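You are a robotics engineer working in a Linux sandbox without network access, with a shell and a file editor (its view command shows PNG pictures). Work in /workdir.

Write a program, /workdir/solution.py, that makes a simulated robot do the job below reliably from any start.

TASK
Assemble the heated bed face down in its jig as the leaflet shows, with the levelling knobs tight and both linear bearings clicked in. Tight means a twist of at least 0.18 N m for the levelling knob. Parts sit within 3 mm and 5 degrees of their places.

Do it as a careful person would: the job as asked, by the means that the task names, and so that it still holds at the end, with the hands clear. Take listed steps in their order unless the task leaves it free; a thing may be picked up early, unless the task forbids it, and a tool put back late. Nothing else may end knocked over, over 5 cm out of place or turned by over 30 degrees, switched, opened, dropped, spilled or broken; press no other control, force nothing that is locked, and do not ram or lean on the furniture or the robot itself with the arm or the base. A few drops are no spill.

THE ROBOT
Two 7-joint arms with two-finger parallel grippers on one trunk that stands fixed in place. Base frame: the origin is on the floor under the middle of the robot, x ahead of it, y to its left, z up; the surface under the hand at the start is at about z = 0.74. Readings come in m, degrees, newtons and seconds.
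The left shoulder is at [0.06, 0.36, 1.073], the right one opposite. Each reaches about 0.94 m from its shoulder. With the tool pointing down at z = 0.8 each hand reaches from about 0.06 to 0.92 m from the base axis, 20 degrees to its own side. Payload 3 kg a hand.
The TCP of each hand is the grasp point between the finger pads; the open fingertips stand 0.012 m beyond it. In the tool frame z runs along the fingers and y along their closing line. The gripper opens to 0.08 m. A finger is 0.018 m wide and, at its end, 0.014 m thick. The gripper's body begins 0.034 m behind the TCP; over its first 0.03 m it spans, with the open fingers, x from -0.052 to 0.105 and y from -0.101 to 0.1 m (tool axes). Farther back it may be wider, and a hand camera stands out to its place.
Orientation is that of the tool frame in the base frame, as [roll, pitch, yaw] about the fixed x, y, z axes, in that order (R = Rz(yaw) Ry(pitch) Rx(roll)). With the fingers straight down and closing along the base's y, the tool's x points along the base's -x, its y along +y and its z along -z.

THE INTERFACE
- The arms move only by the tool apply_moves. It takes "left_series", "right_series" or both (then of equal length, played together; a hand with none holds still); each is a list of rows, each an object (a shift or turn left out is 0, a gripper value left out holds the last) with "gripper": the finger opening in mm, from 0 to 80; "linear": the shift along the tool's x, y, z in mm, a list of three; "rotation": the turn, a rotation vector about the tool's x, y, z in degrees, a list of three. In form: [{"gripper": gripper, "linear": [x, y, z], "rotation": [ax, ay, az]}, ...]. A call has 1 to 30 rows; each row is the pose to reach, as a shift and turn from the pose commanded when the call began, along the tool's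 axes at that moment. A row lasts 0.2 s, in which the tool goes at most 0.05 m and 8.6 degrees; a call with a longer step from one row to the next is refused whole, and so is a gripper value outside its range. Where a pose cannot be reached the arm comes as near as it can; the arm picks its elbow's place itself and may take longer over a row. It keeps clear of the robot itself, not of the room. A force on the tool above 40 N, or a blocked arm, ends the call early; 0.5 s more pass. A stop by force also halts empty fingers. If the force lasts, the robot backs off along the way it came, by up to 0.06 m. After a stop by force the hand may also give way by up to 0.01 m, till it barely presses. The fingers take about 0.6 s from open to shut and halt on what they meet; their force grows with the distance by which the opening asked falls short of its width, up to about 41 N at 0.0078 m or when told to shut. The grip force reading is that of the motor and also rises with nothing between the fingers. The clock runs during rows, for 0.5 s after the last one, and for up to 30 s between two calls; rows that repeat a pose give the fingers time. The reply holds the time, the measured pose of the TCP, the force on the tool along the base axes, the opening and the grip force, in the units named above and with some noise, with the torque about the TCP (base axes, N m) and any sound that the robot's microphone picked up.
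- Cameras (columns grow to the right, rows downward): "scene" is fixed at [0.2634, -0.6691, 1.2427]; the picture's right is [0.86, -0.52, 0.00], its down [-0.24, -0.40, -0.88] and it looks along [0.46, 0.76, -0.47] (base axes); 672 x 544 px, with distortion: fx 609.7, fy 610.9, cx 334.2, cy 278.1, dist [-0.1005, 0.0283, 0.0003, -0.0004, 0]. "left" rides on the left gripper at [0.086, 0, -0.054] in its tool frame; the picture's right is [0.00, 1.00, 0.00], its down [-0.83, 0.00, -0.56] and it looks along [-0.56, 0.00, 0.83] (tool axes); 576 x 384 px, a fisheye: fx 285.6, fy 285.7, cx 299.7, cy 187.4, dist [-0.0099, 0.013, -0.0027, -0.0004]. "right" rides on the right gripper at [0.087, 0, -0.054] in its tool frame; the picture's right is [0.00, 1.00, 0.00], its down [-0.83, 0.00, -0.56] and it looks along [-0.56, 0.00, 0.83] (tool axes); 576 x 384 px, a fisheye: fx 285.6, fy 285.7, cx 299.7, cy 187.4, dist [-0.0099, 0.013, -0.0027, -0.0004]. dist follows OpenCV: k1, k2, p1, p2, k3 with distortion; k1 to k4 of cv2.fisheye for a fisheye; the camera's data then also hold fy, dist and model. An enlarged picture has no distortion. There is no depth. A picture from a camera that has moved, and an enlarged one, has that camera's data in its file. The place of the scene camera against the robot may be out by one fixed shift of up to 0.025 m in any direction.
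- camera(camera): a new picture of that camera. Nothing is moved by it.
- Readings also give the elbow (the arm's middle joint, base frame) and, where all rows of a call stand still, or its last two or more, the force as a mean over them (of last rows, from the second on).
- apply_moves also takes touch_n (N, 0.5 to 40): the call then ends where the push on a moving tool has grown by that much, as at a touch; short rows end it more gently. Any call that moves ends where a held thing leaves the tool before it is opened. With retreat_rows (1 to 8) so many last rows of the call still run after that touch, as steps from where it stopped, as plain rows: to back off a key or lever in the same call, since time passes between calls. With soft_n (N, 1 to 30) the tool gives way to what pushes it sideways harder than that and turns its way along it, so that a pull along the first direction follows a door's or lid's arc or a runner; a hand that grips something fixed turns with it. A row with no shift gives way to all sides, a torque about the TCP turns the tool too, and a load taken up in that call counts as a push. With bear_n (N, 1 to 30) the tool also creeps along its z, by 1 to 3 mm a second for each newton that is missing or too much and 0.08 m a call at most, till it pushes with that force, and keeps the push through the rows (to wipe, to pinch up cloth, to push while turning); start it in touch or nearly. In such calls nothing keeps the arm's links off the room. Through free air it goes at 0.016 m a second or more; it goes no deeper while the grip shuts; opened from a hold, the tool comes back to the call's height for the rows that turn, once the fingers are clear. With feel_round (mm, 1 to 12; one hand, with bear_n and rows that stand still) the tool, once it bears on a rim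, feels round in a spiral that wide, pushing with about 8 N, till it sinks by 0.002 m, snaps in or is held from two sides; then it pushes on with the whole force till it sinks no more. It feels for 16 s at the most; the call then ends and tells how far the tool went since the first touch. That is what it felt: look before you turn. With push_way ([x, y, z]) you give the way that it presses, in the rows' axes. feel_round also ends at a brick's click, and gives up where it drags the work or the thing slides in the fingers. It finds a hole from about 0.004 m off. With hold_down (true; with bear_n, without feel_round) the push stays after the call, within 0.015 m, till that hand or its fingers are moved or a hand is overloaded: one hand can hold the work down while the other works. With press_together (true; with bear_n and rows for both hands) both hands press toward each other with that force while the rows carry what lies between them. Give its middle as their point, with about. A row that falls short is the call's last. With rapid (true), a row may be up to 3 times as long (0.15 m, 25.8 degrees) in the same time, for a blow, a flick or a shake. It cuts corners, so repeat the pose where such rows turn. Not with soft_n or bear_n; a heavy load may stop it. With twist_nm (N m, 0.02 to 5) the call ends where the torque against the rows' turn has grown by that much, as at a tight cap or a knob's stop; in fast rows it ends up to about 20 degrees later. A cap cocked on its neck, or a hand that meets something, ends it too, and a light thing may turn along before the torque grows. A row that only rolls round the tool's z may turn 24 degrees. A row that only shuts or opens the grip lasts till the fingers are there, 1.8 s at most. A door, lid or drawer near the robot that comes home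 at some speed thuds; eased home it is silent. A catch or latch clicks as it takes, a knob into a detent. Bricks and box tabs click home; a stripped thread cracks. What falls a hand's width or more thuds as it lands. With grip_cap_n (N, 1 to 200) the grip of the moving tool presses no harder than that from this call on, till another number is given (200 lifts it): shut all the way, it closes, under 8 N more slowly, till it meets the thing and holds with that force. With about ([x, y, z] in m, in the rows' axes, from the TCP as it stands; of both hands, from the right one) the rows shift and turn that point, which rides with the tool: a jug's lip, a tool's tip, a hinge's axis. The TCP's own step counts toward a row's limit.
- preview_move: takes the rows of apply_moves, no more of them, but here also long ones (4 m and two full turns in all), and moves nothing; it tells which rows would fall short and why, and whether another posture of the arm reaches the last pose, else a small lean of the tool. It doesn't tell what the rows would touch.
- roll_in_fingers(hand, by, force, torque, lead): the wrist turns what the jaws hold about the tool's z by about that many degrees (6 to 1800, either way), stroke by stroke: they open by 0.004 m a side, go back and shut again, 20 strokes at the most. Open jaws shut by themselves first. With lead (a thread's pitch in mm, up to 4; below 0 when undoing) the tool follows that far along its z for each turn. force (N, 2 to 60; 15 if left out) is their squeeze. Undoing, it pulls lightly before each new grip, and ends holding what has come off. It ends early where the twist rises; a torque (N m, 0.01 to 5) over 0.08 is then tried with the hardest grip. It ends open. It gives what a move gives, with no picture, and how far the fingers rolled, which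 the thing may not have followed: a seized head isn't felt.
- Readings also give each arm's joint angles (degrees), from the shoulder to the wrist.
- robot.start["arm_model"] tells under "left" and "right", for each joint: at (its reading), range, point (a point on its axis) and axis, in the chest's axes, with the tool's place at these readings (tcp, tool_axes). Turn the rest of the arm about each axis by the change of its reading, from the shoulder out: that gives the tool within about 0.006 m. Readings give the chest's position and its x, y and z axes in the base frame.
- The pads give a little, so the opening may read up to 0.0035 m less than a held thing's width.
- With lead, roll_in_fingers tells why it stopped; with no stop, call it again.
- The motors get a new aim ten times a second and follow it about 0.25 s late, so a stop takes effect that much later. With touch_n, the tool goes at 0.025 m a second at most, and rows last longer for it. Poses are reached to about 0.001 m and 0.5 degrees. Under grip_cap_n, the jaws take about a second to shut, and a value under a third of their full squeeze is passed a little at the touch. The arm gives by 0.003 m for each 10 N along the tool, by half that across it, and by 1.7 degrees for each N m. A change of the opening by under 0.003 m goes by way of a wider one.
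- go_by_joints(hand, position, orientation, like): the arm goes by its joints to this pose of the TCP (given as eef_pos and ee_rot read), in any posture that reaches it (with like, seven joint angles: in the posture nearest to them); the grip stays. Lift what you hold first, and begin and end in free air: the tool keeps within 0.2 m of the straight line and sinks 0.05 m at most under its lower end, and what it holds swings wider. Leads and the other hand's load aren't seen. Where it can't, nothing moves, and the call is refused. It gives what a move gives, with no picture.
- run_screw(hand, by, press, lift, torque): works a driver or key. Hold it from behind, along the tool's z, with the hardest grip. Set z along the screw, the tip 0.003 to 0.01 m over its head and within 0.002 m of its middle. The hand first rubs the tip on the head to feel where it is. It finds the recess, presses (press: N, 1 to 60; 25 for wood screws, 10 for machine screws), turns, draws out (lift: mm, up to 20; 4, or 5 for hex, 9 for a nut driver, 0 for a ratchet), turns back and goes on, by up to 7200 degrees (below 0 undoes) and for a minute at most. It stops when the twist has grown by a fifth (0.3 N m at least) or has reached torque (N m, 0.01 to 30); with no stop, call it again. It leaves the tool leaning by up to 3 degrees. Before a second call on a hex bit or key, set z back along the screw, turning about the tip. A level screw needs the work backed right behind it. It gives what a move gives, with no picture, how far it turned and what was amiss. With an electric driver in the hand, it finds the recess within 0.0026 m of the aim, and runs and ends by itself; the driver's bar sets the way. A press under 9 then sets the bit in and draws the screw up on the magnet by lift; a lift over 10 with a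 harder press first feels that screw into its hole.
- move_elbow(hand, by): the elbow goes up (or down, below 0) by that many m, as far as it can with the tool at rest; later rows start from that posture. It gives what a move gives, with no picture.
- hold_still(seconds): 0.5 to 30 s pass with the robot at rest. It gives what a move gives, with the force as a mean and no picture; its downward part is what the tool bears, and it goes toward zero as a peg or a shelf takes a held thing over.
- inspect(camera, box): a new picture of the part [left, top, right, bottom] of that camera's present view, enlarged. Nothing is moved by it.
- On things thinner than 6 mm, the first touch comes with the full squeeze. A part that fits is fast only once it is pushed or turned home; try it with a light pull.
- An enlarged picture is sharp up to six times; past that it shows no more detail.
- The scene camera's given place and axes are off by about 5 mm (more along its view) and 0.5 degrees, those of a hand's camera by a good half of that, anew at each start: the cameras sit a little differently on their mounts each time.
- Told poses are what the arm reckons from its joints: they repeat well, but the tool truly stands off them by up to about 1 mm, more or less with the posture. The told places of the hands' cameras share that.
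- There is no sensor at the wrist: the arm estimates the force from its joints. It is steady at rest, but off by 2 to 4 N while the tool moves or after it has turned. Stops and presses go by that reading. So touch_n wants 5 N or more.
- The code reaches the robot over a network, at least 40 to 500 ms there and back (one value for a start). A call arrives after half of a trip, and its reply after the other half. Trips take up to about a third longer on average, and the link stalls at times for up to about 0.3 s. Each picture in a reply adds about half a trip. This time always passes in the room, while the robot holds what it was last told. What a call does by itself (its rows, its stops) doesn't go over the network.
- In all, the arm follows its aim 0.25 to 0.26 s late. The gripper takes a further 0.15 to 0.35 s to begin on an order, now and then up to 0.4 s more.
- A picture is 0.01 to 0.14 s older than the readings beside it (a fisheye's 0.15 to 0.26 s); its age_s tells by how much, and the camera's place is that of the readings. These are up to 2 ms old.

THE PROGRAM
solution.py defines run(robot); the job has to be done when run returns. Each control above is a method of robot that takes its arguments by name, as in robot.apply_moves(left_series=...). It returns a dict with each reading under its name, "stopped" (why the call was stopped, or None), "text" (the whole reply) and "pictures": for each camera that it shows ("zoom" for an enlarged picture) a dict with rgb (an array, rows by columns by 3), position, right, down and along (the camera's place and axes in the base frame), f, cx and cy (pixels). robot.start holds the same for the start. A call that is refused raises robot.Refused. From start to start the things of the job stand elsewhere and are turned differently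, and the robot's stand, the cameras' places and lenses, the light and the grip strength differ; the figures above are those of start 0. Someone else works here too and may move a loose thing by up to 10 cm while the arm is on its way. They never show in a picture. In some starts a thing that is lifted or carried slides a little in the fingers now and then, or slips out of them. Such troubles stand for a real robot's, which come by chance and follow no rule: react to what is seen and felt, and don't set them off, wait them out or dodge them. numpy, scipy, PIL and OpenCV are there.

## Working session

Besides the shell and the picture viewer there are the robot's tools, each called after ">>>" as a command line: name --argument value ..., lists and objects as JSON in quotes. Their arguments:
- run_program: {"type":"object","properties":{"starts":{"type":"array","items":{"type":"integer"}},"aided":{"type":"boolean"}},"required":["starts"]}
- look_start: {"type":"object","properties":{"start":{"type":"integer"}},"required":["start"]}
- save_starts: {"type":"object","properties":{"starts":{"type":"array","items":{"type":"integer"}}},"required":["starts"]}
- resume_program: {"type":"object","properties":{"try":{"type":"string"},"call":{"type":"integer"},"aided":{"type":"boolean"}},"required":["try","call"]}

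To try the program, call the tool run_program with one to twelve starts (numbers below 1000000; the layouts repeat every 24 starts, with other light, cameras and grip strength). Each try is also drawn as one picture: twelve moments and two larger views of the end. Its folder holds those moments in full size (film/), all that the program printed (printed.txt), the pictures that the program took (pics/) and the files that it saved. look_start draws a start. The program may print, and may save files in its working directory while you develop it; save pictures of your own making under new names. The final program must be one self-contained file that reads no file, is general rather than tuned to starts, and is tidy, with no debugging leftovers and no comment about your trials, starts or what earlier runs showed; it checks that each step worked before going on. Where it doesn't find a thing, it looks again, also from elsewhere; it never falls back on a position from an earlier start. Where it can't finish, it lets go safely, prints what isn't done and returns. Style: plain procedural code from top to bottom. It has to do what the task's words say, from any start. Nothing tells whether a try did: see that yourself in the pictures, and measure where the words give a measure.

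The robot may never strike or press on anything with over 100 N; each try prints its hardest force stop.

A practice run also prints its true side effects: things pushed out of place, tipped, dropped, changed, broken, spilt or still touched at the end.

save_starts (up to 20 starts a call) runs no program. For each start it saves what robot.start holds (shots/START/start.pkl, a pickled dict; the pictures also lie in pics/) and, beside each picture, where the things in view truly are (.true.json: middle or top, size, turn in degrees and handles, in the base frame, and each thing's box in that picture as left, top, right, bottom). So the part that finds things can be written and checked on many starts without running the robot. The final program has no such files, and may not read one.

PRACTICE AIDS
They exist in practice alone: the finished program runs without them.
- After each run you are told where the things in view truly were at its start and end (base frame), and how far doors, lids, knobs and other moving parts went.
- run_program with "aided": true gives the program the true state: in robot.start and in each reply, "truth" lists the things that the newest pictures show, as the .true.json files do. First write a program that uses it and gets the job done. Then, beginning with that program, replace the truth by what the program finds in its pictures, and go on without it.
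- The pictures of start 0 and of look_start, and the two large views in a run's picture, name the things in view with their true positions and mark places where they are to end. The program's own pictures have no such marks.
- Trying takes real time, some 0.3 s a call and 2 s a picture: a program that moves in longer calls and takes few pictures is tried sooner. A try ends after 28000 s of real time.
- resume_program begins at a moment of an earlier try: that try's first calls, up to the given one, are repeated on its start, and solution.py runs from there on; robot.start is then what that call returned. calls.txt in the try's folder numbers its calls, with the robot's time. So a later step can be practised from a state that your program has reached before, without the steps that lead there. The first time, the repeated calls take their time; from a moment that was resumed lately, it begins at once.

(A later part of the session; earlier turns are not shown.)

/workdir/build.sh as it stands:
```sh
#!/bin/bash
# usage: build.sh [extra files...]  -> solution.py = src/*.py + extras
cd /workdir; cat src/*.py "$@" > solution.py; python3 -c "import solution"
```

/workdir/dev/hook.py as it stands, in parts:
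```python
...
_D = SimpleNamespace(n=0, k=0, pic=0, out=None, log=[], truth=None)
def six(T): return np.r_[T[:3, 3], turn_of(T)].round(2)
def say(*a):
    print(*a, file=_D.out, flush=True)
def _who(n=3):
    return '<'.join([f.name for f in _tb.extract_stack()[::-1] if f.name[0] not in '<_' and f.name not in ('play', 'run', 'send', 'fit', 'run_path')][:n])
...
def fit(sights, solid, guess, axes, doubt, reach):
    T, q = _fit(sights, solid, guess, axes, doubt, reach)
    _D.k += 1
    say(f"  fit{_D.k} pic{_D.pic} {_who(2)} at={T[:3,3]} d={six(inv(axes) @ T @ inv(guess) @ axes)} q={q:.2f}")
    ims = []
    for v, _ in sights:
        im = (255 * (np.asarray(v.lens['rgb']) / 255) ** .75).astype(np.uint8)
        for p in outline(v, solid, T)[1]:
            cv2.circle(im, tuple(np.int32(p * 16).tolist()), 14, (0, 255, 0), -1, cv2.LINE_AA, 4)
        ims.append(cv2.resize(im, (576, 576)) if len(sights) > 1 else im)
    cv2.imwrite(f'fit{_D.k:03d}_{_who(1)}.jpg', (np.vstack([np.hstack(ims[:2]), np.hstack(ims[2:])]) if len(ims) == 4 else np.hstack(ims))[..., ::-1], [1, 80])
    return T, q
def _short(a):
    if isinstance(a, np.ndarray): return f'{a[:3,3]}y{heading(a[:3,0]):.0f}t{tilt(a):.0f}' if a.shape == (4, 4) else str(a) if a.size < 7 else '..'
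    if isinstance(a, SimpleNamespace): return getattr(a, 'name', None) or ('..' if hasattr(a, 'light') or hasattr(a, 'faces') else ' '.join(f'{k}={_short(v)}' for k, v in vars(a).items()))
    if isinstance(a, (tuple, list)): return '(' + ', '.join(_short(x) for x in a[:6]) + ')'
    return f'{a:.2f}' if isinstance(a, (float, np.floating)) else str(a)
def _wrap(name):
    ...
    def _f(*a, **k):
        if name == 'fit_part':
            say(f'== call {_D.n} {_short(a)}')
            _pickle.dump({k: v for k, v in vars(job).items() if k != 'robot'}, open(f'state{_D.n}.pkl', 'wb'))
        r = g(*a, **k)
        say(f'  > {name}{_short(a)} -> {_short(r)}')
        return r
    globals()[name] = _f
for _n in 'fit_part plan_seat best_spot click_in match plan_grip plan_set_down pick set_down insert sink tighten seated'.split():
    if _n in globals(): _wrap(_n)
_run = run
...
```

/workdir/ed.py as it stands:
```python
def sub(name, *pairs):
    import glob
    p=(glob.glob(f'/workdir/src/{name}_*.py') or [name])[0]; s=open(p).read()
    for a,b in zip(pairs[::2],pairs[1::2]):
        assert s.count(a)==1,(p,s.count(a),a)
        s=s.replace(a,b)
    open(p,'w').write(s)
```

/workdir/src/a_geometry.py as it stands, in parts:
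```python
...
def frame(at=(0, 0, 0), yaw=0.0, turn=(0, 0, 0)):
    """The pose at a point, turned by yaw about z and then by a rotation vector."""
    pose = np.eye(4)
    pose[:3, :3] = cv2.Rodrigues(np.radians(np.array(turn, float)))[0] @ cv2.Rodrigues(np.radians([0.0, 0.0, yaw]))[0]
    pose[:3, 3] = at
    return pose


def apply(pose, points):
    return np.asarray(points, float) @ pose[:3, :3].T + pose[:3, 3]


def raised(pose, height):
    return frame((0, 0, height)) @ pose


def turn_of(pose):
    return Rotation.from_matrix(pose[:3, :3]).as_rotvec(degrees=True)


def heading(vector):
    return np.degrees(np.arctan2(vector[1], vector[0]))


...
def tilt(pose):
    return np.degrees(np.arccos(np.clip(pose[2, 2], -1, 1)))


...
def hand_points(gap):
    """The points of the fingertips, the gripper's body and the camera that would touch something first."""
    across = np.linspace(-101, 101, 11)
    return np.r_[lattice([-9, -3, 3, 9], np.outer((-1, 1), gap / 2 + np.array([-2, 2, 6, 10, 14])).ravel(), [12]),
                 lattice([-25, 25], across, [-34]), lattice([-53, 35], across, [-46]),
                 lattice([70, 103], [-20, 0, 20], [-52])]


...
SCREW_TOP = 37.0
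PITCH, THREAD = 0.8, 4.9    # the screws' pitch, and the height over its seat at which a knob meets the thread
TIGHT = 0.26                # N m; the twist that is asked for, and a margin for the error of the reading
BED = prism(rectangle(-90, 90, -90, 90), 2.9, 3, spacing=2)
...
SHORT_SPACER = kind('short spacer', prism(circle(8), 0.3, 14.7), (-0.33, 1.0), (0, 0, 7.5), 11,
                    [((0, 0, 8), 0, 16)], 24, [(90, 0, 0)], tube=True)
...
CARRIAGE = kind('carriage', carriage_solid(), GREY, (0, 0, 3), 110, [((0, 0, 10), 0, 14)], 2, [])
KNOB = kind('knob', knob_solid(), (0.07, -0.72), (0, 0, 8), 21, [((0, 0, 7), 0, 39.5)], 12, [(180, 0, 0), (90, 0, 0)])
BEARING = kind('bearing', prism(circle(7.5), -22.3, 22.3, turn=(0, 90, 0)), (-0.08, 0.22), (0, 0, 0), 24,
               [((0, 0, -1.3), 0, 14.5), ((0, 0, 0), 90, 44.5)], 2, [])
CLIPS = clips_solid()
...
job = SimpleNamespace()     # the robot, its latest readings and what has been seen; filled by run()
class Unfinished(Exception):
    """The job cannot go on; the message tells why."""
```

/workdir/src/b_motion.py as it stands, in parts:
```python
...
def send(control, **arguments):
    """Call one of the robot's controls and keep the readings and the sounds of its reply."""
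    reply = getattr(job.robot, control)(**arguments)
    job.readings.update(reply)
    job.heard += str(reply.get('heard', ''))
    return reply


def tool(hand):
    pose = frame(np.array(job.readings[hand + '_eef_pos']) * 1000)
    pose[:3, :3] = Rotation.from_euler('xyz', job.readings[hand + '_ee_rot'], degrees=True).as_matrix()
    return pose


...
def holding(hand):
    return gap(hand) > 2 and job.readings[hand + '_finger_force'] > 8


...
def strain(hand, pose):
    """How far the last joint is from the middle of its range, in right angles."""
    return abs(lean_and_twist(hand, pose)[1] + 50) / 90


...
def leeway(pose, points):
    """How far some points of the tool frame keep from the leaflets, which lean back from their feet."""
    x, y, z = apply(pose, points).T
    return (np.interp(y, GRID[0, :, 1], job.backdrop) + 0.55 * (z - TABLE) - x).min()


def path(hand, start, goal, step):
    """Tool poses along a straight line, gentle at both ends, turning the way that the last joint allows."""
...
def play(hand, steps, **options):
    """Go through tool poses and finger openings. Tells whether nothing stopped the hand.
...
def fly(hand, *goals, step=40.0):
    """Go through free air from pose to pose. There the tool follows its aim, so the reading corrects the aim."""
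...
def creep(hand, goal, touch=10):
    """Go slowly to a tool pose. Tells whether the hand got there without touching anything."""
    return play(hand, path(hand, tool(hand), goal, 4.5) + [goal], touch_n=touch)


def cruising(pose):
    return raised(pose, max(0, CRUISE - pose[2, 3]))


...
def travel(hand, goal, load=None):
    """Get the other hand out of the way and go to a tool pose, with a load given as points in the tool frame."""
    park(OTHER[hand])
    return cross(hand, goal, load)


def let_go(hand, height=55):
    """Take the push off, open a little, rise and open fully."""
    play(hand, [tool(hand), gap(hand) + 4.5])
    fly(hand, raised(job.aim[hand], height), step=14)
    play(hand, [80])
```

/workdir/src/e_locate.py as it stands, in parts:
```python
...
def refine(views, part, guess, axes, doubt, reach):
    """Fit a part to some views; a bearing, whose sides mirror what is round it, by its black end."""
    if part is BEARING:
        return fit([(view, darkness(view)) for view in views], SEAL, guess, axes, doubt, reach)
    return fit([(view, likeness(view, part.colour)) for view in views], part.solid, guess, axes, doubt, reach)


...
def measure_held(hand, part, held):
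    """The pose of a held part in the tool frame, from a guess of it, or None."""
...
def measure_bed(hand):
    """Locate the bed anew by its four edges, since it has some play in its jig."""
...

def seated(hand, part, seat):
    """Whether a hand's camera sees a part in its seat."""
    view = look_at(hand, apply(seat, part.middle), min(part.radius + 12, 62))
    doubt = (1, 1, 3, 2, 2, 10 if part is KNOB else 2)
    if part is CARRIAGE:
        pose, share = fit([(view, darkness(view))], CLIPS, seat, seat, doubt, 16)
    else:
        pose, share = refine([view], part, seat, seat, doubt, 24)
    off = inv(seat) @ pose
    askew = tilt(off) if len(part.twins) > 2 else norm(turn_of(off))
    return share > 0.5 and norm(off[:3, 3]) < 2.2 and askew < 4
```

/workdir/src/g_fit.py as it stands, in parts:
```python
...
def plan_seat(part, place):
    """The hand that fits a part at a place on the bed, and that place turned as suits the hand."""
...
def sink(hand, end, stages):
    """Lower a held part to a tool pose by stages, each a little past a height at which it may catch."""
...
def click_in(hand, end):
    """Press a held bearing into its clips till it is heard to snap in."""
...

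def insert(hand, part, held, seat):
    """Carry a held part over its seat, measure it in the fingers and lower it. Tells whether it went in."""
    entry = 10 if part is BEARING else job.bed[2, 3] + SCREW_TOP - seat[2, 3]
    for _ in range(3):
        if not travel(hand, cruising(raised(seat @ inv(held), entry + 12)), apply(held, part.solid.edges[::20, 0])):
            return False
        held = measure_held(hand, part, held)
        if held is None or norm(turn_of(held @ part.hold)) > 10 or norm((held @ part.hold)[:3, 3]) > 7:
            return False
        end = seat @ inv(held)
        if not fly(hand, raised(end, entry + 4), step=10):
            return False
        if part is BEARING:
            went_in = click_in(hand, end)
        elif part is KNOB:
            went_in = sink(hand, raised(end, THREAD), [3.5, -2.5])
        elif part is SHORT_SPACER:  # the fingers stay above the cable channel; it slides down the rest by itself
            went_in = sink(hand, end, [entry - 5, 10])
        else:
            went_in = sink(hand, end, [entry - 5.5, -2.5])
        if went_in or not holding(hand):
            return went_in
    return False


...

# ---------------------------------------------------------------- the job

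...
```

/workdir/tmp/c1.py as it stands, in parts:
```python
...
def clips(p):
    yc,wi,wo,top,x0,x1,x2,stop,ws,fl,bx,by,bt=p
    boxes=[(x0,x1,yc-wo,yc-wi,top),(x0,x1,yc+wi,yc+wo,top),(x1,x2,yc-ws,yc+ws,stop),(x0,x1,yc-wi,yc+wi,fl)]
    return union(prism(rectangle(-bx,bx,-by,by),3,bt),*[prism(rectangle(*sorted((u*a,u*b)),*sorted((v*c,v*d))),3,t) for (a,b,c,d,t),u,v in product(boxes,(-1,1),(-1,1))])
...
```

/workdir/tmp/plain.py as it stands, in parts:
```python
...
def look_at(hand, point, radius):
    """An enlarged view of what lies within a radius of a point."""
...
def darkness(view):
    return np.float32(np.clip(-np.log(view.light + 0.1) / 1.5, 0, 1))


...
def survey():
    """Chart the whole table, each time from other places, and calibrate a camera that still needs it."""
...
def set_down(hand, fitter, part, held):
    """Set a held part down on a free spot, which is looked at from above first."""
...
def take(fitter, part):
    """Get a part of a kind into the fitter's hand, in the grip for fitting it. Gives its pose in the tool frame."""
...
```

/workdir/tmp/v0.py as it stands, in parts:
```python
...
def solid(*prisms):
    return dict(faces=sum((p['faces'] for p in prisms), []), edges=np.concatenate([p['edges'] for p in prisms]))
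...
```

View /workdir/tmp/m.png

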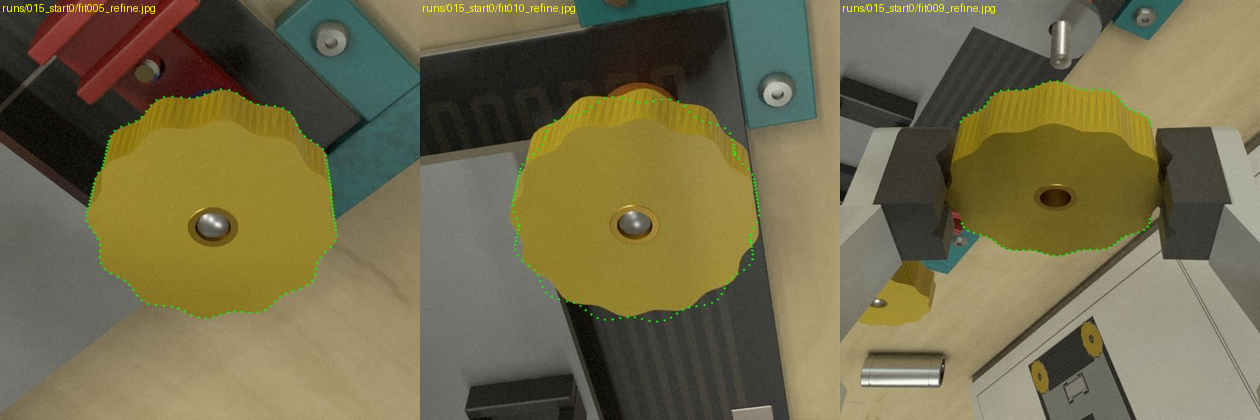

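```bash
cd /workdir && python3 - <<'E'
from ed import sub
s=open('src/e_locate.py').read()
s=s[:s.index('def seated(')]+'''def measure_fitted(hand, part, seat):
    """The pose of a part that lies in its seat or has caught above it, or None."""
    travel(hand, raised(seat @ part.hold, 55))
    view = look_at(hand, apply(seat, part.middle), min(part.radius + 20, 62))
    entry, fits = entry_height(part, seat), []
    for height, yaw in product(np.arange(0, entry + 3, 5), (0, 10, -10) if part is KNOB else (0,)):
        guess = raised(seat, height) @ frame(yaw=yaw)
        doubt = np.array([1, 1, 2, 2, 2, 5 if part is KNOB else 2]) * (2 if height else 1)
        if part is CARRIAGE:
            pose, share = fit([(view, darkness(view))], CLIPS, guess, guess, doubt, 16)
        else:
            pose, share = refine([view], part, guess, guess, doubt, 24)
        fits.append((share - 0.1 * (height > 0), pose))
    share, pose = max(fits, key=itemgetter(0))
    return pose if share > 0.5 else None


def seated(part, pose, seat):
    off = inv(seat) @ pose
    return norm(off[:3, 3]) < 2.2 and (tilt(off) if len(part.twins) > 2 else norm(turn_of(off))) < 4
'''
open('src/e_locate.py','w').write(s)
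s=open('src/g_fit.py').read()
a,b=s.index('def insert('),s.index('# ---------------------------------------------------------------- the job')
s=s[:a]+'''def entry_height(part, seat):
    """The height over its seat at which a part meets the screw or the clips."""
    return 10 if part is BEARING else job.bed[2, 3] + SCREW_TOP - seat[2, 3]


def insert(hand, part, held, seat):
    """Carry a held part over its seat, measure it in the fingers and lower it. Tells whether it went in."""
    entry = entry_height(part, seat)
    for _ in range(3):
        if not travel(hand, cruising(raised(seat @ inv(held), entry + 12)), apply(held, part.solid.edges[::20, 0])):
            return False
        held = measure_held(hand, part, held) if holding(hand) else None
        if held is None or norm(turn_of(held @ part.hold)) > 10 or norm((held @ part.hold)[:3, 3]) > 7:
            return False
        end = seat @ inv(held)
        if not fly(hand, raised(end, entry + 4), step=10):
            return False
        if part is BEARING:
            went_in = click_in(hand, end)
        elif part is KNOB:
            went_in = sink(hand, raised(end, THREAD), [3.5, -2.5])
        elif part is SHORT_SPACER:  # the fingers stay above the cable channel; it slides down the rest by itself
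            went_in = sink(hand, end, [entry - 5, 10])
        else:
            went_in = sink(hand, end, [entry - 5.5, -2.5])
        if went_in or not holding(hand):
            return went_in
    return False


def twist(hand):
    """The torque about the vertical, as a mean of a few readings at rest."""
    return np.mean([send('hold_still', seconds=0.5)[hand + '_ft_torque'][2] for _ in range(2)])


def tighten(hand, seat, height):
    """Run the knob between the fingers down its screw stroke by stroke. Tells whether it took the twist that is tight.

    The torque reading has an offset that changes as the arm moves, so the twist is what goes when the fingers open.
    """
    def free(angle):
        pose = seat @ KNOB.hold @ frame(yaw=angle)
        return strain(hand, pose) < 1.2 and leeway(pose, hand_points(50)) > 3

    def rolled(start, end, rate, height, drop=0.0):
        shares = np.linspace(0, 1, int(abs(end - start) / rate - 0.01) + 2)[1:]
        return [raised(axis, height - s * drop) @ frame(yaw=start + s * (end - start)) for s in shares]

    first = -30 * len(list(takewhile(free, range(-30, -151, -30))))
    last = 30 * len(list(takewhile(free, range(30, first + 181, 30))))
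    axis = seat @ KNOB.hold
    axis[:2, 3] = tool(hand)[:2, 3]
    angle, job.heard = 0.0, ''
    play(hand, [tool(hand), 49, *path(hand, tool(hand), raised(axis, height), 5)])
    for _ in range(3000 // max(last - first, 30) + 5):
        start = angle - 30 * ((angle - first + 5) // 30)
        back = rolled(angle, start, 22.5, height)
        if not play(hand, [49, *back, back[-1], 0], grip_cap_n=40) or not holding(hand):
            return False
        ran = play(hand, rolled(start, last, 15, height - 1, (last - start) / 360 * PITCH), twist_nm=0.25)
        angle = last if ran else start + (heading((inv(axis) @ tool(hand))[:3, 0]) - start + 90) % 360 - 90
        height = max(0, height - (angle - start) / 360 * PITCH)
        if not ran:
            if angle > last - 15:
                play(hand, [49, *rolled(angle, angle - 30, 10, height), 0])
                angle -= 30
            play(hand, rolled(angle, angle + 20, 5, height))
            angle += 20
        if not ran or height < 0.5:
            shut = twist(hand)
            play(hand, [49])
            if shut - twist(hand) > TIGHT:
                return 'crack' not in job.heard
    return False


def bring(hand, part, seat):
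    """Fetch a part, put it in its seat and let go. Tells whether it was felt or heard to go home."""
    held = take(hand, part)
    home = insert(hand, part, held, seat)
    if home and part is KNOB:
        home = tighten(hand, seat, THREAD)
    elif not home and holding(hand):
        fly(hand, cruising(raised(tool(hand), 10)), step=10)
        set_down(hand, hand, part, held)
        return False
    let_go(hand)
    return home


def mend(hand, part, pose, seat):
    """Take hold of a part that is on its place but not home, and finish it. Tells whether it went home."""
    height = pose[2, 3] - seat[2, 3]
    grip = (raised(seat, height) if len(part.twins) > 2 else pose) @ part.hold
    play(hand, [part.grips[0][2] + 8])
    home = fly(hand, raised(grip, 22)) and creep(hand, grip) and play(hand, [0]) and holding(hand)
    if home and part is KNOB:
        home = tighten(hand, seat, min(height, THREAD))
    elif home and part is BEARING:
        home = click_in(hand, seat @ part.hold)
    elif home:
        home = insert(hand, part, inv(part.hold), seat)
    let_go(hand)
    return home


def fit_part(part, place):
    """Fit one part at a place on the bed and check it."""
    hand, place = plan_seat(part, place)
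    pose = None
    for _ in range(7):
        measure_bed(hand)
        seat = job.bed @ place
        home = bring(hand, part, seat) if pose is None else mend(hand, part, pose, seat)
        pose = measure_fitted(hand, part, seat)
        if pose is not None and seated(part, pose, seat) and (home or part not in (KNOB, BEARING)):
            job.fitted.append((part.solid, seat))
            return
        if pose is None:
            survey()
    raise Unfinished(f'the {part.name} would not go in')


'''+s[b:]
open('src/g_fit.py','w').write(s)
sub('a',"TIGHT = 0.26  ","TIGHT = 0.24  ")
sub('dev/hook.py',"insert sink tighten seated'","insert sink tighten twist bring mend measure_fitted'",
"""        say(f'  > {name}{_short(a)} -> {_short(r)}')
""","""        say(f'  > {name}{_short(a)} -> {_short(r)}')
        if name == 'measure_fitted' and (r is None or not seated(a[1], r, a[2])):
            _D.bad = getattr(_D, 'bad', 0) + 1
            if _D.bad >= _MAXBAD: raise Unfinished('dev stop')
""","def six(T)","_MAXBAD = 2\ndef six(T)",
"    ims = []\n","    ims = []\n    if 'measure_fitted' in _who(3) and doubt[0] > 1.5 and q < .6: return T, q\n",
"""    say(f"  fit{_D.k}""","""    if not ('measure_fitted' in _who(3) and doubt[0] > 1.5 and q < .6): say(f"  fit{_D.k}""")
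E
python3 - <<'E'
from types import SimpleNamespace as S
import numpy as np
a=S(name='a',x=np.zeros(3)); b=S(name='b',x=np.zeros(3)); print(a in (b,a), a in (b,))
E
./build.sh dev/hook.py; python3 -c "import solution"
```

```text
True False
```

>>> run_program --starts '[1,2,27,4,5,6,7,8,9,10,11]' --aided true

```text
start 1: the program ran to its end; ended at 1266 s after 702 calls; force stops 1, the hardest at 40 N; side effects: none; picture: runs/016_start1/film.png
truly, at the start (base frame, m): cable guide middle [0.425, -0.337, 0.747], turned 178.0 degrees; short silicone spacer middle [0.784, 0.0, 0.747], turned 101.0 degrees; silicone spacer middle [0.851, -0.31, 0.749], turned 3.0 degrees; silicone spacer middle [0.715, -0.355, 0.749], turned -163.0 degrees; silicone spacer middle [0.758, -0.198, 0.749], turned 138.0 degrees; bed carriage middle [0.569, 0.273, 0.749], turned -59.0 degrees; linear bearing middle [0.669, -0.178, 0.747], turned -151.0 degrees; linear bearing middle [0.497, -0.06, 0.747], turned -12.0 degrees; levelling knob middle [0.636, -0.115, 0.747], turned -74.0 degrees; levelling knob middle [0.523, -0.149, 0.747], turned -132.0 degrees; levelling knob middle [0.584, -0.252, 0.747], turned 157.0 degrees; levelling knob middle [0.501, 0.084, 0.747], turned -33.0 degrees; pinned planet carrier middle [0.58, -0.445, 0.755], turned -70.0 degrees; bare stepper motor middle [0.57, -0.555, 0.771], turned -86.0 degrees; ring gear housing middle [0.707, -0.519, 0.751], turned -78.0 degrees; heated bed middle [0.655, 0.04, 0.758], turned -90.0 degrees
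truly, at the end (base frame, m): cable guide middle [0.73, -0.016, 0.75], turned -89.0 degrees; short silicone spacer middle [0.725, -0.03, 0.753], turned -165.0 degrees; silicone spacer middle [0.584, -0.029, 0.752], turned 16.0 degrees; silicone spacer middle [0.585, 0.111, 0.752], turned -141.0 degrees; bed carriage middle [0.655, 0.041, 0.77], turned -90.0 degrees; linear bearing middle [0.618, 0.041, 0.775], turned -90.0 degrees; linear bearing middle [0.692, 0.04, 0.774], turned -90.0 degrees; levelling knob middle [0.585, -0.03, 0.77], turned -123.0 degrees; levelling knob middle [0.725, 0.11, 0.77], turned -154.0 degrees; levelling knob middle [0.585, 0.11, 0.77], turned 134.0 degrees; levelling knob middle [0.725, -0.03, 0.77], turned -125.0 degrees; bare stepper motor middle [0.57, -0.555, 0.771], turned -86.0 degrees; pinned planet carrier middle [0.58, -0.445, 0.755], turned -70.0 degrees; ring gear housing middle [0.707, -0.519, 0.751], turned -78.0 degrees
The heated bed is assembled.

start 2: the program ran to its end; ended at 1410 s after 877 calls; force stops 1, the hardest at 40 N; side effects: none; picture: runs/016_start2/film.png
truly, at the start (base frame, m): cable guide middle [0.804, 0.041, 0.747], turned -20.0 degrees; short silicone spacer middle [0.692, -0.068, 0.747], turned -74.0 degrees; silicone spacer middle [0.822, 0.115, 0.749], turned 135.0 degrees; silicone spacer middle [0.508, 0.143, 0.749], turned 125.0 degrees; silicone spacer middle [0.848, -0.105, 0.749], turned -144.0 degrees; bed carriage middle [0.691, 0.535, 0.749], turned 118.0 degrees; linear bearing middle [0.772, -0.163, 0.747], turned -152.0 degrees; linear bearing middle [0.717, -0.007, 0.747], turned 149.0 degrees; levelling knob middle [0.717, 0.049, 0.747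], turned 88.0 degrees; levelling knob middle [0.575, -0.038, 0.747], turned -16.0 degrees; levelling knob middle [0.672, -0.17, 0.747], turned 158.0 degrees; levelling knob middle [0.672, 0.341, 0.747], turned 11.0 degrees; heated bed middle [0.705, 0.19, 0.758], turned -90.0 degrees; pinned planet carrier middle [0.63, -0.295, 0.755], turned -70.0 degrees; bare stepper motor middle [0.62, -0.405, 0.771], turned -86.0 degrees
truly, at the end (base frame, m): cable guide middle [0.781, 0.134, 0.75], turned -91.0 degrees; short silicone spacer middle [0.775, 0.119, 0.753], turned -69.0 degrees; silicone spacer middle [0.635, 0.261, 0.752], turned 54.0 degrees; silicone spacer middle [0.635, 0.121, 0.752], turned -44.0 degrees; bed carriage middle [0.706, 0.19, 0.77], turned 90.0 degrees; linear bearing middle [0.669, 0.191, 0.775], turned -91.0 degrees; linear bearing middle [0.743, 0.19, 0.774], turned 90.0 degrees; levelling knob middle [0.635, 0.26, 0.77], turned 8.0 degrees; levelling knob middle [0.775, 0.26, 0.77], turned -56.0 degrees; levelling knob middle [0.635, 0.12, 0.77], turned 124.0 degrees; levelling knob middle [0.775, 0.12, 0.77], turned -103.0 degrees; bare stepper motor middle [0.62, -0.405, 0.771], turned -86.0 degrees; pinned planet carrier middle [0.63, -0.295, 0.755], turned -70.0 degrees
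The heated bed is assembled.

start 27: the program ran to its end; ended at 1090 s after 671 calls; force stops 0; side effects: none; picture: runs/016_start27/film.png
truly, at the start (base frame, m): cable guide middle [0.771, 0.029, 0.747], turned 57.0 degrees; short silicone spacer middle [0.585, -0.086, 0.747], turned -69.0 degrees; silicone spacer middle [0.541, -0.024, 0.749], turned -70.0 degrees; silicone spacer middle [0.493, -0.073, 0.749], turned 178.0 degrees; silicone spacer middle [0.494, 0.144, 0.749], turned 178.0 degrees; bed carriage middle [0.625, 0.429, 0.749], turned 87.0 degrees; linear bearing middle [0.655, 0.033, 0.747], turned 166.0 degrees; linear bearing middle [0.411, 0.073, 0.747], turned 174.0 degrees; levelling knob middle [0.602, -0.173, 0.747], turned 3.0 degrees; levelling knob middle [0.875, -0.172, 0.747], turned 24.0 degrees; levelling knob middle [0.799, -0.164, 0.747], turned -169.0 degrees; levelling knob middle [0.8, 0.364, 0.747], turned 95.0 degrees; pinned planet carrier middle [0.63, -0.295, 0.755], turned -70.0 degrees; bare stepper motor middle [0.62, -0.405, 0.771], turned -86.0 degrees; ring gear housing middle [0.757, -0.368, 0.751], turned -78.0 degrees; heated bed middle [0.705, 0.19, 0.758], turned -90.0 degrees
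truly, at the end (base frame, m): cable guide middle [0.78, 0.134, 0.75], turned -89.0 degrees; short silicone spacer middle [0.774, 0.12, 0.753], turned -14.0 degrees; silicone spacer middle [0.635, 0.121, 0.752], turned -55.0 degrees; silicone spacer middle [0.635, 0.26, 0.752], turned -134.0 degrees; silicone spacer middle [0.775, 0.26, 0.752], turned -102.0 degrees; bed carriage middle [0.706, 0.191, 0.77], turned 90.0 degrees; linear bearing middle [0.655, 0.033, 0.747], turned 166.0 degrees; linear bearing middle [0.411, 0.073, 0.747], turned 174.0 degrees; levelling knob middle [0.775, 0.26, 0.77], turned 28.0 degrees; levelling knob middle [0.519, 0.241, 0.747], turned -160.0 degrees; levelling knob middle [0.775, 0.12, 0.77], turned 43.0 degrees; bare stepper motor middle [0.62, -0.405, 0.771], turned -86.0 degrees; pinned planet carrier middle [0.63, -0.295, 0.755], turned -70.0 degrees
Stopped: dev stop. Not done: knob, knob, bearing, bearing

start 4: the program ran to its end; ended at 1819 s after 1101 calls; force stops 1, the hardest at 40 N; side effects: none; picture: runs/016_start4/film.png
truly, at the start (base frame, m): cable guide middle [0.915, -0.229, 0.747], turned 136.0 degrees; short silicone spacer middle [0.825, 0.053, 0.747], turned 20.0 degrees; silicone spacer middle [0.736, -0.158, 0.749], turned -169.0 degrees; silicone spacer middle [0.514, 0.05, 0.749], turned 44.0 degrees; silicone spacer middle [0.767, -0.344, 0.749], turned -99.0 degrees; bed carriage middle [0.575, 0.341, 0.749], turned 10.0 degrees; linear bearing middle [0.623, -0.058, 0.747], turned -157.0 degrees; linear bearing middle [0.517, -0.106, 0.747], turned 58.0 degrees; levelling knob middle [0.548, -0.252, 0.747], turned -164.0 degrees; levelling knob middle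 [0.641, -0.147, 0.747], turned -106.0 degrees; levelling knob middle [0.726, -0.079, 0.747], turned -86.0 degrees; levelling knob middle [0.776, 0.285, 0.747], turned -19.0 degrees; heated bed middle [0.705, 0.09, 0.758], turned -90.0 degrees; pinned planet carrier middle [0.63, -0.395, 0.755], turned -70.0 degrees; bare stepper motor middle [0.62, -0.505, 0.771], turned -86.0 degrees; ring gear housing middle [0.757, -0.468, 0.751], turned -78.0 degrees
truly, at the end (base frame, m): cable guide middle [0.781, 0.034, 0.75], turned -90.0 degrees; short silicone spacer middle [0.775, 0.02, 0.753], turned -52.0 degrees; silicone spacer middle [0.635, 0.16, 0.752], turned -138.0 degrees; silicone spacer middle [0.776, 0.16, 0.752], turned 84.0 degrees; silicone spacer middle [0.635, 0.021, 0.752], turned -74.0 degrees; bed carriage middle [0.705, 0.091, 0.77], turned -90.0 degrees; linear bearing middle [0.668, 0.091, 0.775], turned -90.0 degrees; linear bearing middle [0.742, 0.09, 0.774], turned 90.0 degrees; levelling knob middle [0.635, 0.16, 0.77], turned -178.0 degrees; levelling knob middle [0.775, 0.16, 0.77], turned -110.0 degrees; levelling knob middle [0.635, 0.02, 0.77], turned -128.0 degrees; levelling knob middle [0.775, 0.02, 0.77], turned -169.0 degrees; bare stepper motor middle [0.62, -0.505, 0.771], turned -86.0 degrees; pinned planet carrier middle [0.63, -0.395, 0.755], turned -70.0 degrees
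The heated bed is assembled.

start 5: the program ran to its end; ended at 1840 s after 896 calls; force stops 0; side effects: none; picture: runs/016_start5/film.png
truly, at the start (base frame, m): cable guide middle [0.563, -0.024, 0.747], turned -24.0 degrees; short silicone spacer middle [0.663, -0.037, 0.747], turned 9.0 degrees; silicone spacer middle [0.908, -0.115, 0.749], turned 48.0 degrees; silicone spacer middle [0.594, 0.036, 0.749], turned -110.0 degrees; silicone spacer middle [0.444, 0.091, 0.749], turned 114.0 degrees; bed carriage middle [0.511, 0.421, 0.749], turned -94.0 degrees; linear bearing middle [0.484, 0.066, 0.747], turned 78.0 degrees; linear bearing middle [0.687, -0.165, 0.747], turned -1.0 degrees; levelling knob middle [0.771, 0.017, 0.747], turned -64.0 degrees; levelling knob middle [0.528, -0.134, 0.747], turned 175.0 degrees; levelling knob middle [0.468, -0.018, 0.747], turned -11.0 degrees; levelling knob middle [0.76, 0.342, 0.747], turned -19.0 degrees; pinned planet carrier middle [0.58, -0.295, 0.755], turned -70.0 degrees; bare stepper motor middle [0.57, -0.405, 0.771], turned -86.0 degrees; ring gear housing middle [0.707, -0.368, 0.751], turned -78.0 degrees; heated bed middle [0.655, 0.19, 0.758], turned -90.0 degrees
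truly, at the end (base frame, m): cable guide middle [0.73, 0.133, 0.75], turned -90.0 degrees; short silicone spacer middle [0.725, 0.119, 0.753], turned 59.0 degrees; silicone spacer middle [0.585, 0.121, 0.752], turned -58.0 degrees; silicone spacer middle [0.585, 0.26, 0.752], turned -97.0 degrees; bed carriage middle [0.655, 0.19, 0.77], turned -90.0 degrees; linear bearing middle [0.692, 0.189, 0.774], turned 90.0 degrees; linear bearing middle [0.618, 0.19, 0.775], turned -90.0 degrees; levelling knob middle [0.584, 0.121, 0.77], turned 176.0 degrees; levelling knob middle [0.725, 0.26, 0.77], turned 151.0 degrees; levelling knob middle [0.724, 0.12, 0.77], turned -94.0 degrees; levelling knob middle [0.585, 0.261, 0.77], turned -139.0 degrees; bare stepper motor middle [0.57, -0.405, 0.771], turned -86.0 degrees; pinned planet carrier middle [0.58, -0.295, 0.755], turned -70.0 degrees; ring gear housing middle [0.707, -0.368, 0.751], turned -78.0 degrees
The heated bed is assembled.

start 6: the program ran to its end; ended at 3438 s after 2091 calls; force stops 0; side effects: none; picture: runs/016_start6/film.png
truly, at the start (base frame, m): cable guide middle [0.871, -0.184, 0.747], turned 22.0 degrees; short silicone spacer middle [0.414, -0.042, 0.747], turned -120.0 degrees; silicone spacer middle [0.496, 0.093, 0.749], turned 65.0 degrees; silicone spacer middle [0.68, 0.023, 0.749], turned -179.0 degrees; silicone spacer middle [0.678, -0.272, 0.749], turned -28.0 degrees; bed carriage middle [0.553, 0.401, 0.749], turned 48.0 degrees; linear bearing middle [0.671, -0.103, 0.747], turned -130.0 degrees; linear bearing middle [0.746, -0.041, 0.747], turned 115.0 degrees; levelling knob middle [0.5, 0.033, 0.747], turned -32.0 degrees; levelling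 knob middle [0.6, -0.108, 0.747], turned -157.0 degrees; levelling knob middle [0.605, -0.254, 0.747], turned 137.0 degrees; levelling knob middle [0.733, 0.302, 0.747], turned -143.0 degrees; heated bed middle [0.655, 0.14, 0.758], turned -90.0 degrees; pinned planet carrier middle [0.58, -0.345, 0.755], turned -70.0 degrees; ring gear housing middle [0.707, -0.418, 0.751], turned -78.0 degrees; bare stepper motor middle [0.57, -0.455, 0.771], turned -86.0 degrees
truly, at the end (base frame, m): cable guide middle [0.73, 0.083, 0.75], turned -91.0 degrees; short silicone spacer middle [0.725, 0.07, 0.753], turned -117.0 degrees; silicone spacer middle [0.725, 0.21, 0.752], turned 103.0 degrees; silicone spacer middle [0.585, 0.21, 0.752], turned -153.0 degrees; silicone spacer middle [0.585, 0.07, 0.752], turned 30.0 degrees; bed carriage middle [0.655, 0.14, 0.77], turned 90.0 degrees; linear bearing middle [0.692, 0.14, 0.774], turned -90.0 degrees; linear bearing middle [0.618, 0.14, 0.775], turned 90.0 degrees; levelling knob middle [0.724, 0.07, 0.77], turned -86.0 degrees; levelling knob middle [0.585, 0.211, 0.77], turned 161.0 degrees; levelling knob middle [0.584, 0.071, 0.77], turned 143.0 degrees; levelling knob middle [0.725, 0.21, 0.77], turned 136.0 degrees; bare stepper motor middle [0.57, -0.455, 0.771], turned -86.0 degrees; pinned planet carrier middle [0.58, -0.345, 0.755], turned -70.0 degrees; ring gear housing middle [0.707, -0.418, 0.751], turned -78.0 degrees
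The heated bed is assembled.

start 7: the program ran to its end; ended at 1266 s after 610 calls; force stops 0; side effects: none; picture: runs/016_start7/film.png
truly, at the start (base frame, m): cable guide middle [0.731, -0.088, 0.747], turned 23.0 degrees; short silicone spacer middle [0.668, -0.077, 0.747], turned 123.0 degrees; silicone spacer middle [0.446, -0.065, 0.749], turned -128.0 degrees; silicone spacer middle [0.809, 0.018, 0.749], turned 121.0 degrees; silicone spacer middle [0.843, -0.272, 0.749], turned -77.0 degrees; bed carriage middle [0.598, 0.424, 0.749], turned 149.0 degrees; linear bearing middle [0.529, -0.174, 0.747], turned -145.0 degrees; linear bearing middle [0.485, -0.279, 0.747], turned 79.0 degrees; levelling knob middle [0.609, -0.21, 0.747], turned 135.0 degrees; levelling knob middle [0.511, -0.02, 0.747], turned -20.0 degrees; levelling knob middle [0.59, -0.061, 0.747], turned -115.0 degrees; levelling knob middle [0.463, 0.136, 0.747], turned 134.0 degrees; heated bed middle [0.655, 0.09, 0.758], turned -90.0 degrees; pinned planet carrier middle [0.58, -0.395, 0.755], turned -70.0 degrees; ring gear housing middle [0.707, -0.468, 0.751], turned -78.0 degrees; leaflet middle [0.933, 0.075, 0.873], turned -90.0 degrees
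truly, at the end (base frame, m): cable guide middle [0.73, 0.033, 0.75], turned -90.0 degrees; short silicone spacer middle [0.724, 0.019, 0.753], turned 127.0 degrees; silicone spacer middle [0.585, 0.16, 0.752], turned -139.0 degrees; silicone spacer middle [0.584, 0.021, 0.752], turned -65.0 degrees; bed carriage middle [0.655, 0.09, 0.77], turned 90.0 degrees; linear bearing middle [0.692, 0.09, 0.774], turned -90.0 degrees; linear bearing middle [0.618, 0.09, 0.775], turned 90.0 degrees; levelling knob middle [0.585, 0.021, 0.77], turned 113.0 degrees; levelling knob middle [0.725, 0.16, 0.77], turned -15.0 degrees; levelling knob middle [0.585, 0.161, 0.77], turned -155.0 degrees; levelling knob middle [0.725, 0.02, 0.77], turned 12.0 degrees; bare stepper motor middle [0.57, -0.505, 0.771], turned -86.0 degrees; pinned planet carrier middle [0.58, -0.395, 0.755], turned -70.0 degrees; ring gear housing middle [0.707, -0.468, 0.751], turned -78.0 degrees
The heated bed is assembled.

start 8: the program ran to its end; ended at 355 s after 195 calls; force stops 0; side effects: none; picture: runs/016_start8/film.png
truly, at the start (base frame, m): cable guide middle [0.558, -0.124, 0.747], turned 66.0 degrees; short silicone spacer middle [0.607, -0.207, 0.747], turned 54.0 degrees; silicone spacer middle [0.832, 0.189, 0.749], turned 157.0 degrees; silicone spacer middle [0.728, -0.228, 0.749], turned 14.0 degrees; silicone spacer middle [0.567, 0.162, 0.749], turned -5.0 degrees; bed carriage middle [0.605, 0.459, 0.749], turned 100.0 degrees; linear bearing middle [0.734, 0.001, 0.747], turned -171.0 degrees; linear bearing middle [0.679, -0.124, 0.747], turned -22.0 degrees; levelling knob middle [0.498, 0.082, 0.747], turned 166.0 degrees; levelling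 knob middle [0.664, -0.061, 0.747], turned 63.0 degrees; levelling knob middle [0.564, -0.041, 0.747], turned 4.0 degrees; levelling knob middle [0.747, 0.376, 0.747], turned -51.0 degrees; pinned planet carrier middle [0.63, -0.295, 0.755], turned -70.0 degrees; heated bed middle [0.705, 0.19, 0.758], turned -90.0 degrees; bare stepper motor middle [0.62, -0.405, 0.771], turned -86.0 degrees; ring gear housing middle [0.757, -0.368, 0.751], turned -78.0 degrees
truly, at the end (base frame, m): cable guide middle [0.78, 0.133, 0.75], turned -91.0 degrees; short silicone spacer middle [0.775, 0.119, 0.753], turned 143.0 degrees; silicone spacer middle [0.846, 0.193, 0.749], turned 40.0 degrees; silicone spacer middle [0.728, -0.228, 0.749], turned 14.0 degrees; silicone spacer middle [0.775, 0.26, 0.752], turned 29.0 degrees; bed carriage middle [0.605, 0.459, 0.749], turned 100.0 degrees; linear bearing middle [0.734, 0.001, 0.747], turned -171.0 degrees; linear bearing middle [0.679, -0.124, 0.747], turned -22.0 degrees; levelling knob middle [0.498, 0.082, 0.747], turned 166.0 degrees; levelling knob middle [0.664, -0.061, 0.747], turned 63.0 degrees; levelling knob middle [0.564, -0.041, 0.747], turned 4.0 degrees; levelling knob middle [0.747, 0.376, 0.747], turned -51.0 degrees; bare stepper motor middle [0.62, -0.405, 0.771], turned -86.0 degrees; pinned planet carrier middle [0.63, -0.295, 0.755], turned -70.0 degrees
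Stopped: dev stop. Not done: spacer, spacer, carriage, knob, knob, knob, knob, bearing, bearing

start 9: the program ran to its end; ended at 1795 s after 940 calls; force stops 1, the hardest at 40 N; side effects: none; picture: runs/016_start9/film.png
truly, at the start (base frame, m): cable guide middle [0.81, 0.042, 0.747], turned -69.0 degrees; short silicone spacer middle [0.602, 0.176, 0.747], turned -3.0 degrees; silicone spacer middle [0.605, 0.089, 0.749], turned -82.0 degrees; silicone spacer middle [0.829, -0.148, 0.749], turned 15.0 degrees; silicone spacer middle [0.872, -0.127, 0.749], turned 78.0 degrees; bed carriage middle [0.713, 0.513, 0.749], turned -138.0 degrees; linear bearing middle [0.672, -0.12, 0.747], turned -166.0 degrees; linear bearing middle [0.739, 0.036, 0.747], turned 87.0 degrees; levelling knob middle [0.566, 0.229, 0.747], turned 28.0 degrees; levelling knob middle [0.596, -0.04, 0.747], turned 149.0 degrees; levelling knob middle [0.66, 0.041, 0.747], turned 122.0 degrees; levelling knob middle [0.885, 0.496, 0.747], turned -135.0 degrees; pinned planet carrier middle [0.68, -0.245, 0.755], turned -70.0 degrees; bare stepper motor middle [0.67, -0.355, 0.771], turned -86.0 degrees; heated bed middle [0.755, 0.24, 0.758], turned -90.0 degrees; ring gear housing middle [0.807, -0.318, 0.751], turned -78.0 degrees
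truly, at the end (base frame, m): cable guide middle [0.83, 0.184, 0.75], turned -91.0 degrees; short silicone spacer middle [0.825, 0.17, 0.753], turned 43.0 degrees; silicone spacer middle [0.825, 0.309, 0.752], turned -22.0 degrees; silicone spacer middle [0.685, 0.31, 0.752], turned 87.0 degrees; silicone spacer middle [0.684, 0.17, 0.752], turned -89.0 degrees; bed carriage middle [0.755, 0.24, 0.77], turned 90.0 degrees; linear bearing middle [0.792, 0.239, 0.775], turned 90.0 degrees; linear bearing middle [0.718, 0.24, 0.775], turned 90.0 degrees; levelling knob middle [0.825, 0.17, 0.771], turned 13.0 degrees; levelling knob middle [0.825, 0.31, 0.77], turned 143.0 degrees; levelling knob middle [0.685, 0.311, 0.77], turned 58.0 degrees; levelling knob middle [0.685, 0.171, 0.77], turned 113.0 degrees; bare stepper motor middle [0.67, -0.355, 0.771], turned -86.0 degrees
The heated bed is assembled.

start 10: the program ran to its end; ended at 2202 s after 1289 calls; force stops 0; side effects: none; picture: runs/016_start10/film.png
truly, at the start (base frame, m): cable guide middle [0.683, -0.17, 0.747], turned 157.0 degrees; short silicone spacer middle [0.489, -0.157, 0.747], turned 26.0 degrees; silicone spacer middle [0.829, -0.21, 0.749], turned -146.0 degrees; silicone spacer middle [0.815, -0.032, 0.749], turned -81.0 degrees; silicone spacer middle [0.678, -0.033, 0.749], turned -111.0 degrees; bed carriage middle [0.526, 0.438, 0.749], turned 92.0 degrees; linear bearing middle [0.492, 0.094, 0.747], turned 75.0 degrees; linear bearing middle [0.779, 0.022, 0.747], turned -144.0 degrees; levelling knob middle [0.698, 0.346, 0.747], turned -5.0 degrees; levelling knob middle [0.55, -0.023, 0.747], turned -54.0 degrees; levelling knob middle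 [0.632, -0.098, 0.747], turned 17.0 degrees; levelling knob middle [0.759, 0.349, 0.747], turned 8.0 degrees; pinned planet carrier middle [0.63, -0.295, 0.755], turned -70.0 degrees; heated bed middle [0.705, 0.19, 0.758], turned -90.0 degrees; bare stepper motor middle [0.62, -0.405, 0.771], turned -86.0 degrees; ring gear housing middle [0.757, -0.368, 0.751], turned -78.0 degrees
truly, at the end (base frame, m): cable guide middle [0.78, 0.134, 0.75], turned -89.0 degrees; short silicone spacer middle [0.774, 0.12, 0.753], turned 55.0 degrees; silicone spacer middle [0.634, 0.121, 0.752], turned -121.0 degrees; silicone spacer middle [0.635, 0.26, 0.752], turned -7.0 degrees; silicone spacer middle [0.775, 0.26, 0.752], turned -76.0 degrees; bed carriage middle [0.705, 0.19, 0.77], turned 90.0 degrees; linear bearing middle [0.742, 0.19, 0.774], turned 90.0 degrees; linear bearing middle [0.668, 0.19, 0.775], turned -90.0 degrees; levelling knob middle [0.775, 0.26, 0.77], turned -102.0 degrees; levelling knob middle [0.774, 0.12, 0.77], turned -147.0 degrees; levelling knob middle [0.634, 0.12, 0.77], turned -19.0 degrees; levelling knob middle [0.635, 0.26, 0.77], turned -94.0 degrees; bare stepper motor middle [0.62, -0.405, 0.771], turned -86.0 degrees; pinned planet carrier middle [0.63, -0.295, 0.755], turned -70.0 degrees
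The heated bed is assembled.

start 11: the program ran to its end; ended at 1072 s after 602 calls; force stops 0; side effects: none; picture: runs/016_start11/film.png
truly, at the start (base frame, m): cable guide middle [0.537, 0.195, 0.747], turned 50.0 degrees; short silicone spacer middle [0.83, -0.048, 0.747], turned -11.0 degrees; silicone spacer middle [0.763, -0.119, 0.749], turned 156.0 degrees; silicone spacer middle [0.659, -0.177, 0.749], turned -165.0 degrees; silicone spacer middle [0.735, 0.099, 0.749], turned -107.0 degrees; bed carriage middle [0.618, 0.489, 0.749], turned 29.0 degrees; linear bearing middle [0.664, -0.021, 0.747], turned -141.0 degrees; linear bearing middle [0.683, 0.049, 0.747], turned -92.0 degrees; levelling knob middle [0.773, 0.04, 0.747], turned -32.0 degrees; levelling knob middle [0.498, -0.043, 0.747], turned 18.0 degrees; levelling knob middle [0.652, -0.119, 0.747], turned 43.0 degrees; levelling knob middle [0.794, 0.394, 0.747], turned -9.0 degrees; heated bed middle [0.705, 0.24, 0.758], turned -90.0 degrees; pinned planet carrier middle [0.63, -0.245, 0.755], turned -70.0 degrees; bare stepper motor middle [0.62, -0.355, 0.771], turned -86.0 degrees; ring gear housing middle [0.757, -0.318, 0.751], turned -78.0 degrees
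truly, at the end (base frame, m): cable guide middle [0.78, 0.184, 0.75], turned -90.0 degrees; short silicone spacer middle [0.775, 0.17, 0.753], turned 34.0 degrees; silicone spacer middle [0.635, 0.17, 0.752], turned -171.0 degrees; silicone spacer middle [0.635, 0.311, 0.752], turned -110.0 degrees; silicone spacer middle [0.775, 0.31, 0.752], turned -82.0 degrees; bed carriage middle [0.705, 0.24, 0.77], turned -90.0 degrees; linear bearing middle [0.742, 0.24, 0.774], turned -90.0 degrees; linear bearing middle [0.668, 0.24, 0.775], turned -90.0 degrees; levelling knob middle [0.634, 0.17, 0.77], turned -115.0 degrees; levelling knob middle [0.774, 0.17, 0.77], turned -63.0 degrees; levelling knob middle [0.635, 0.31, 0.77], turned -24.0 degrees; levelling knob middle [0.775, 0.31, 0.77], turned -90.0 degrees; bare stepper motor middle [0.62, -0.355, 0.771], turned -86.0 degrees; pinned planet carrier middle [0.63, -0.245, 0.755], turned -70.0 degrees
The heated bed is assembled.
```

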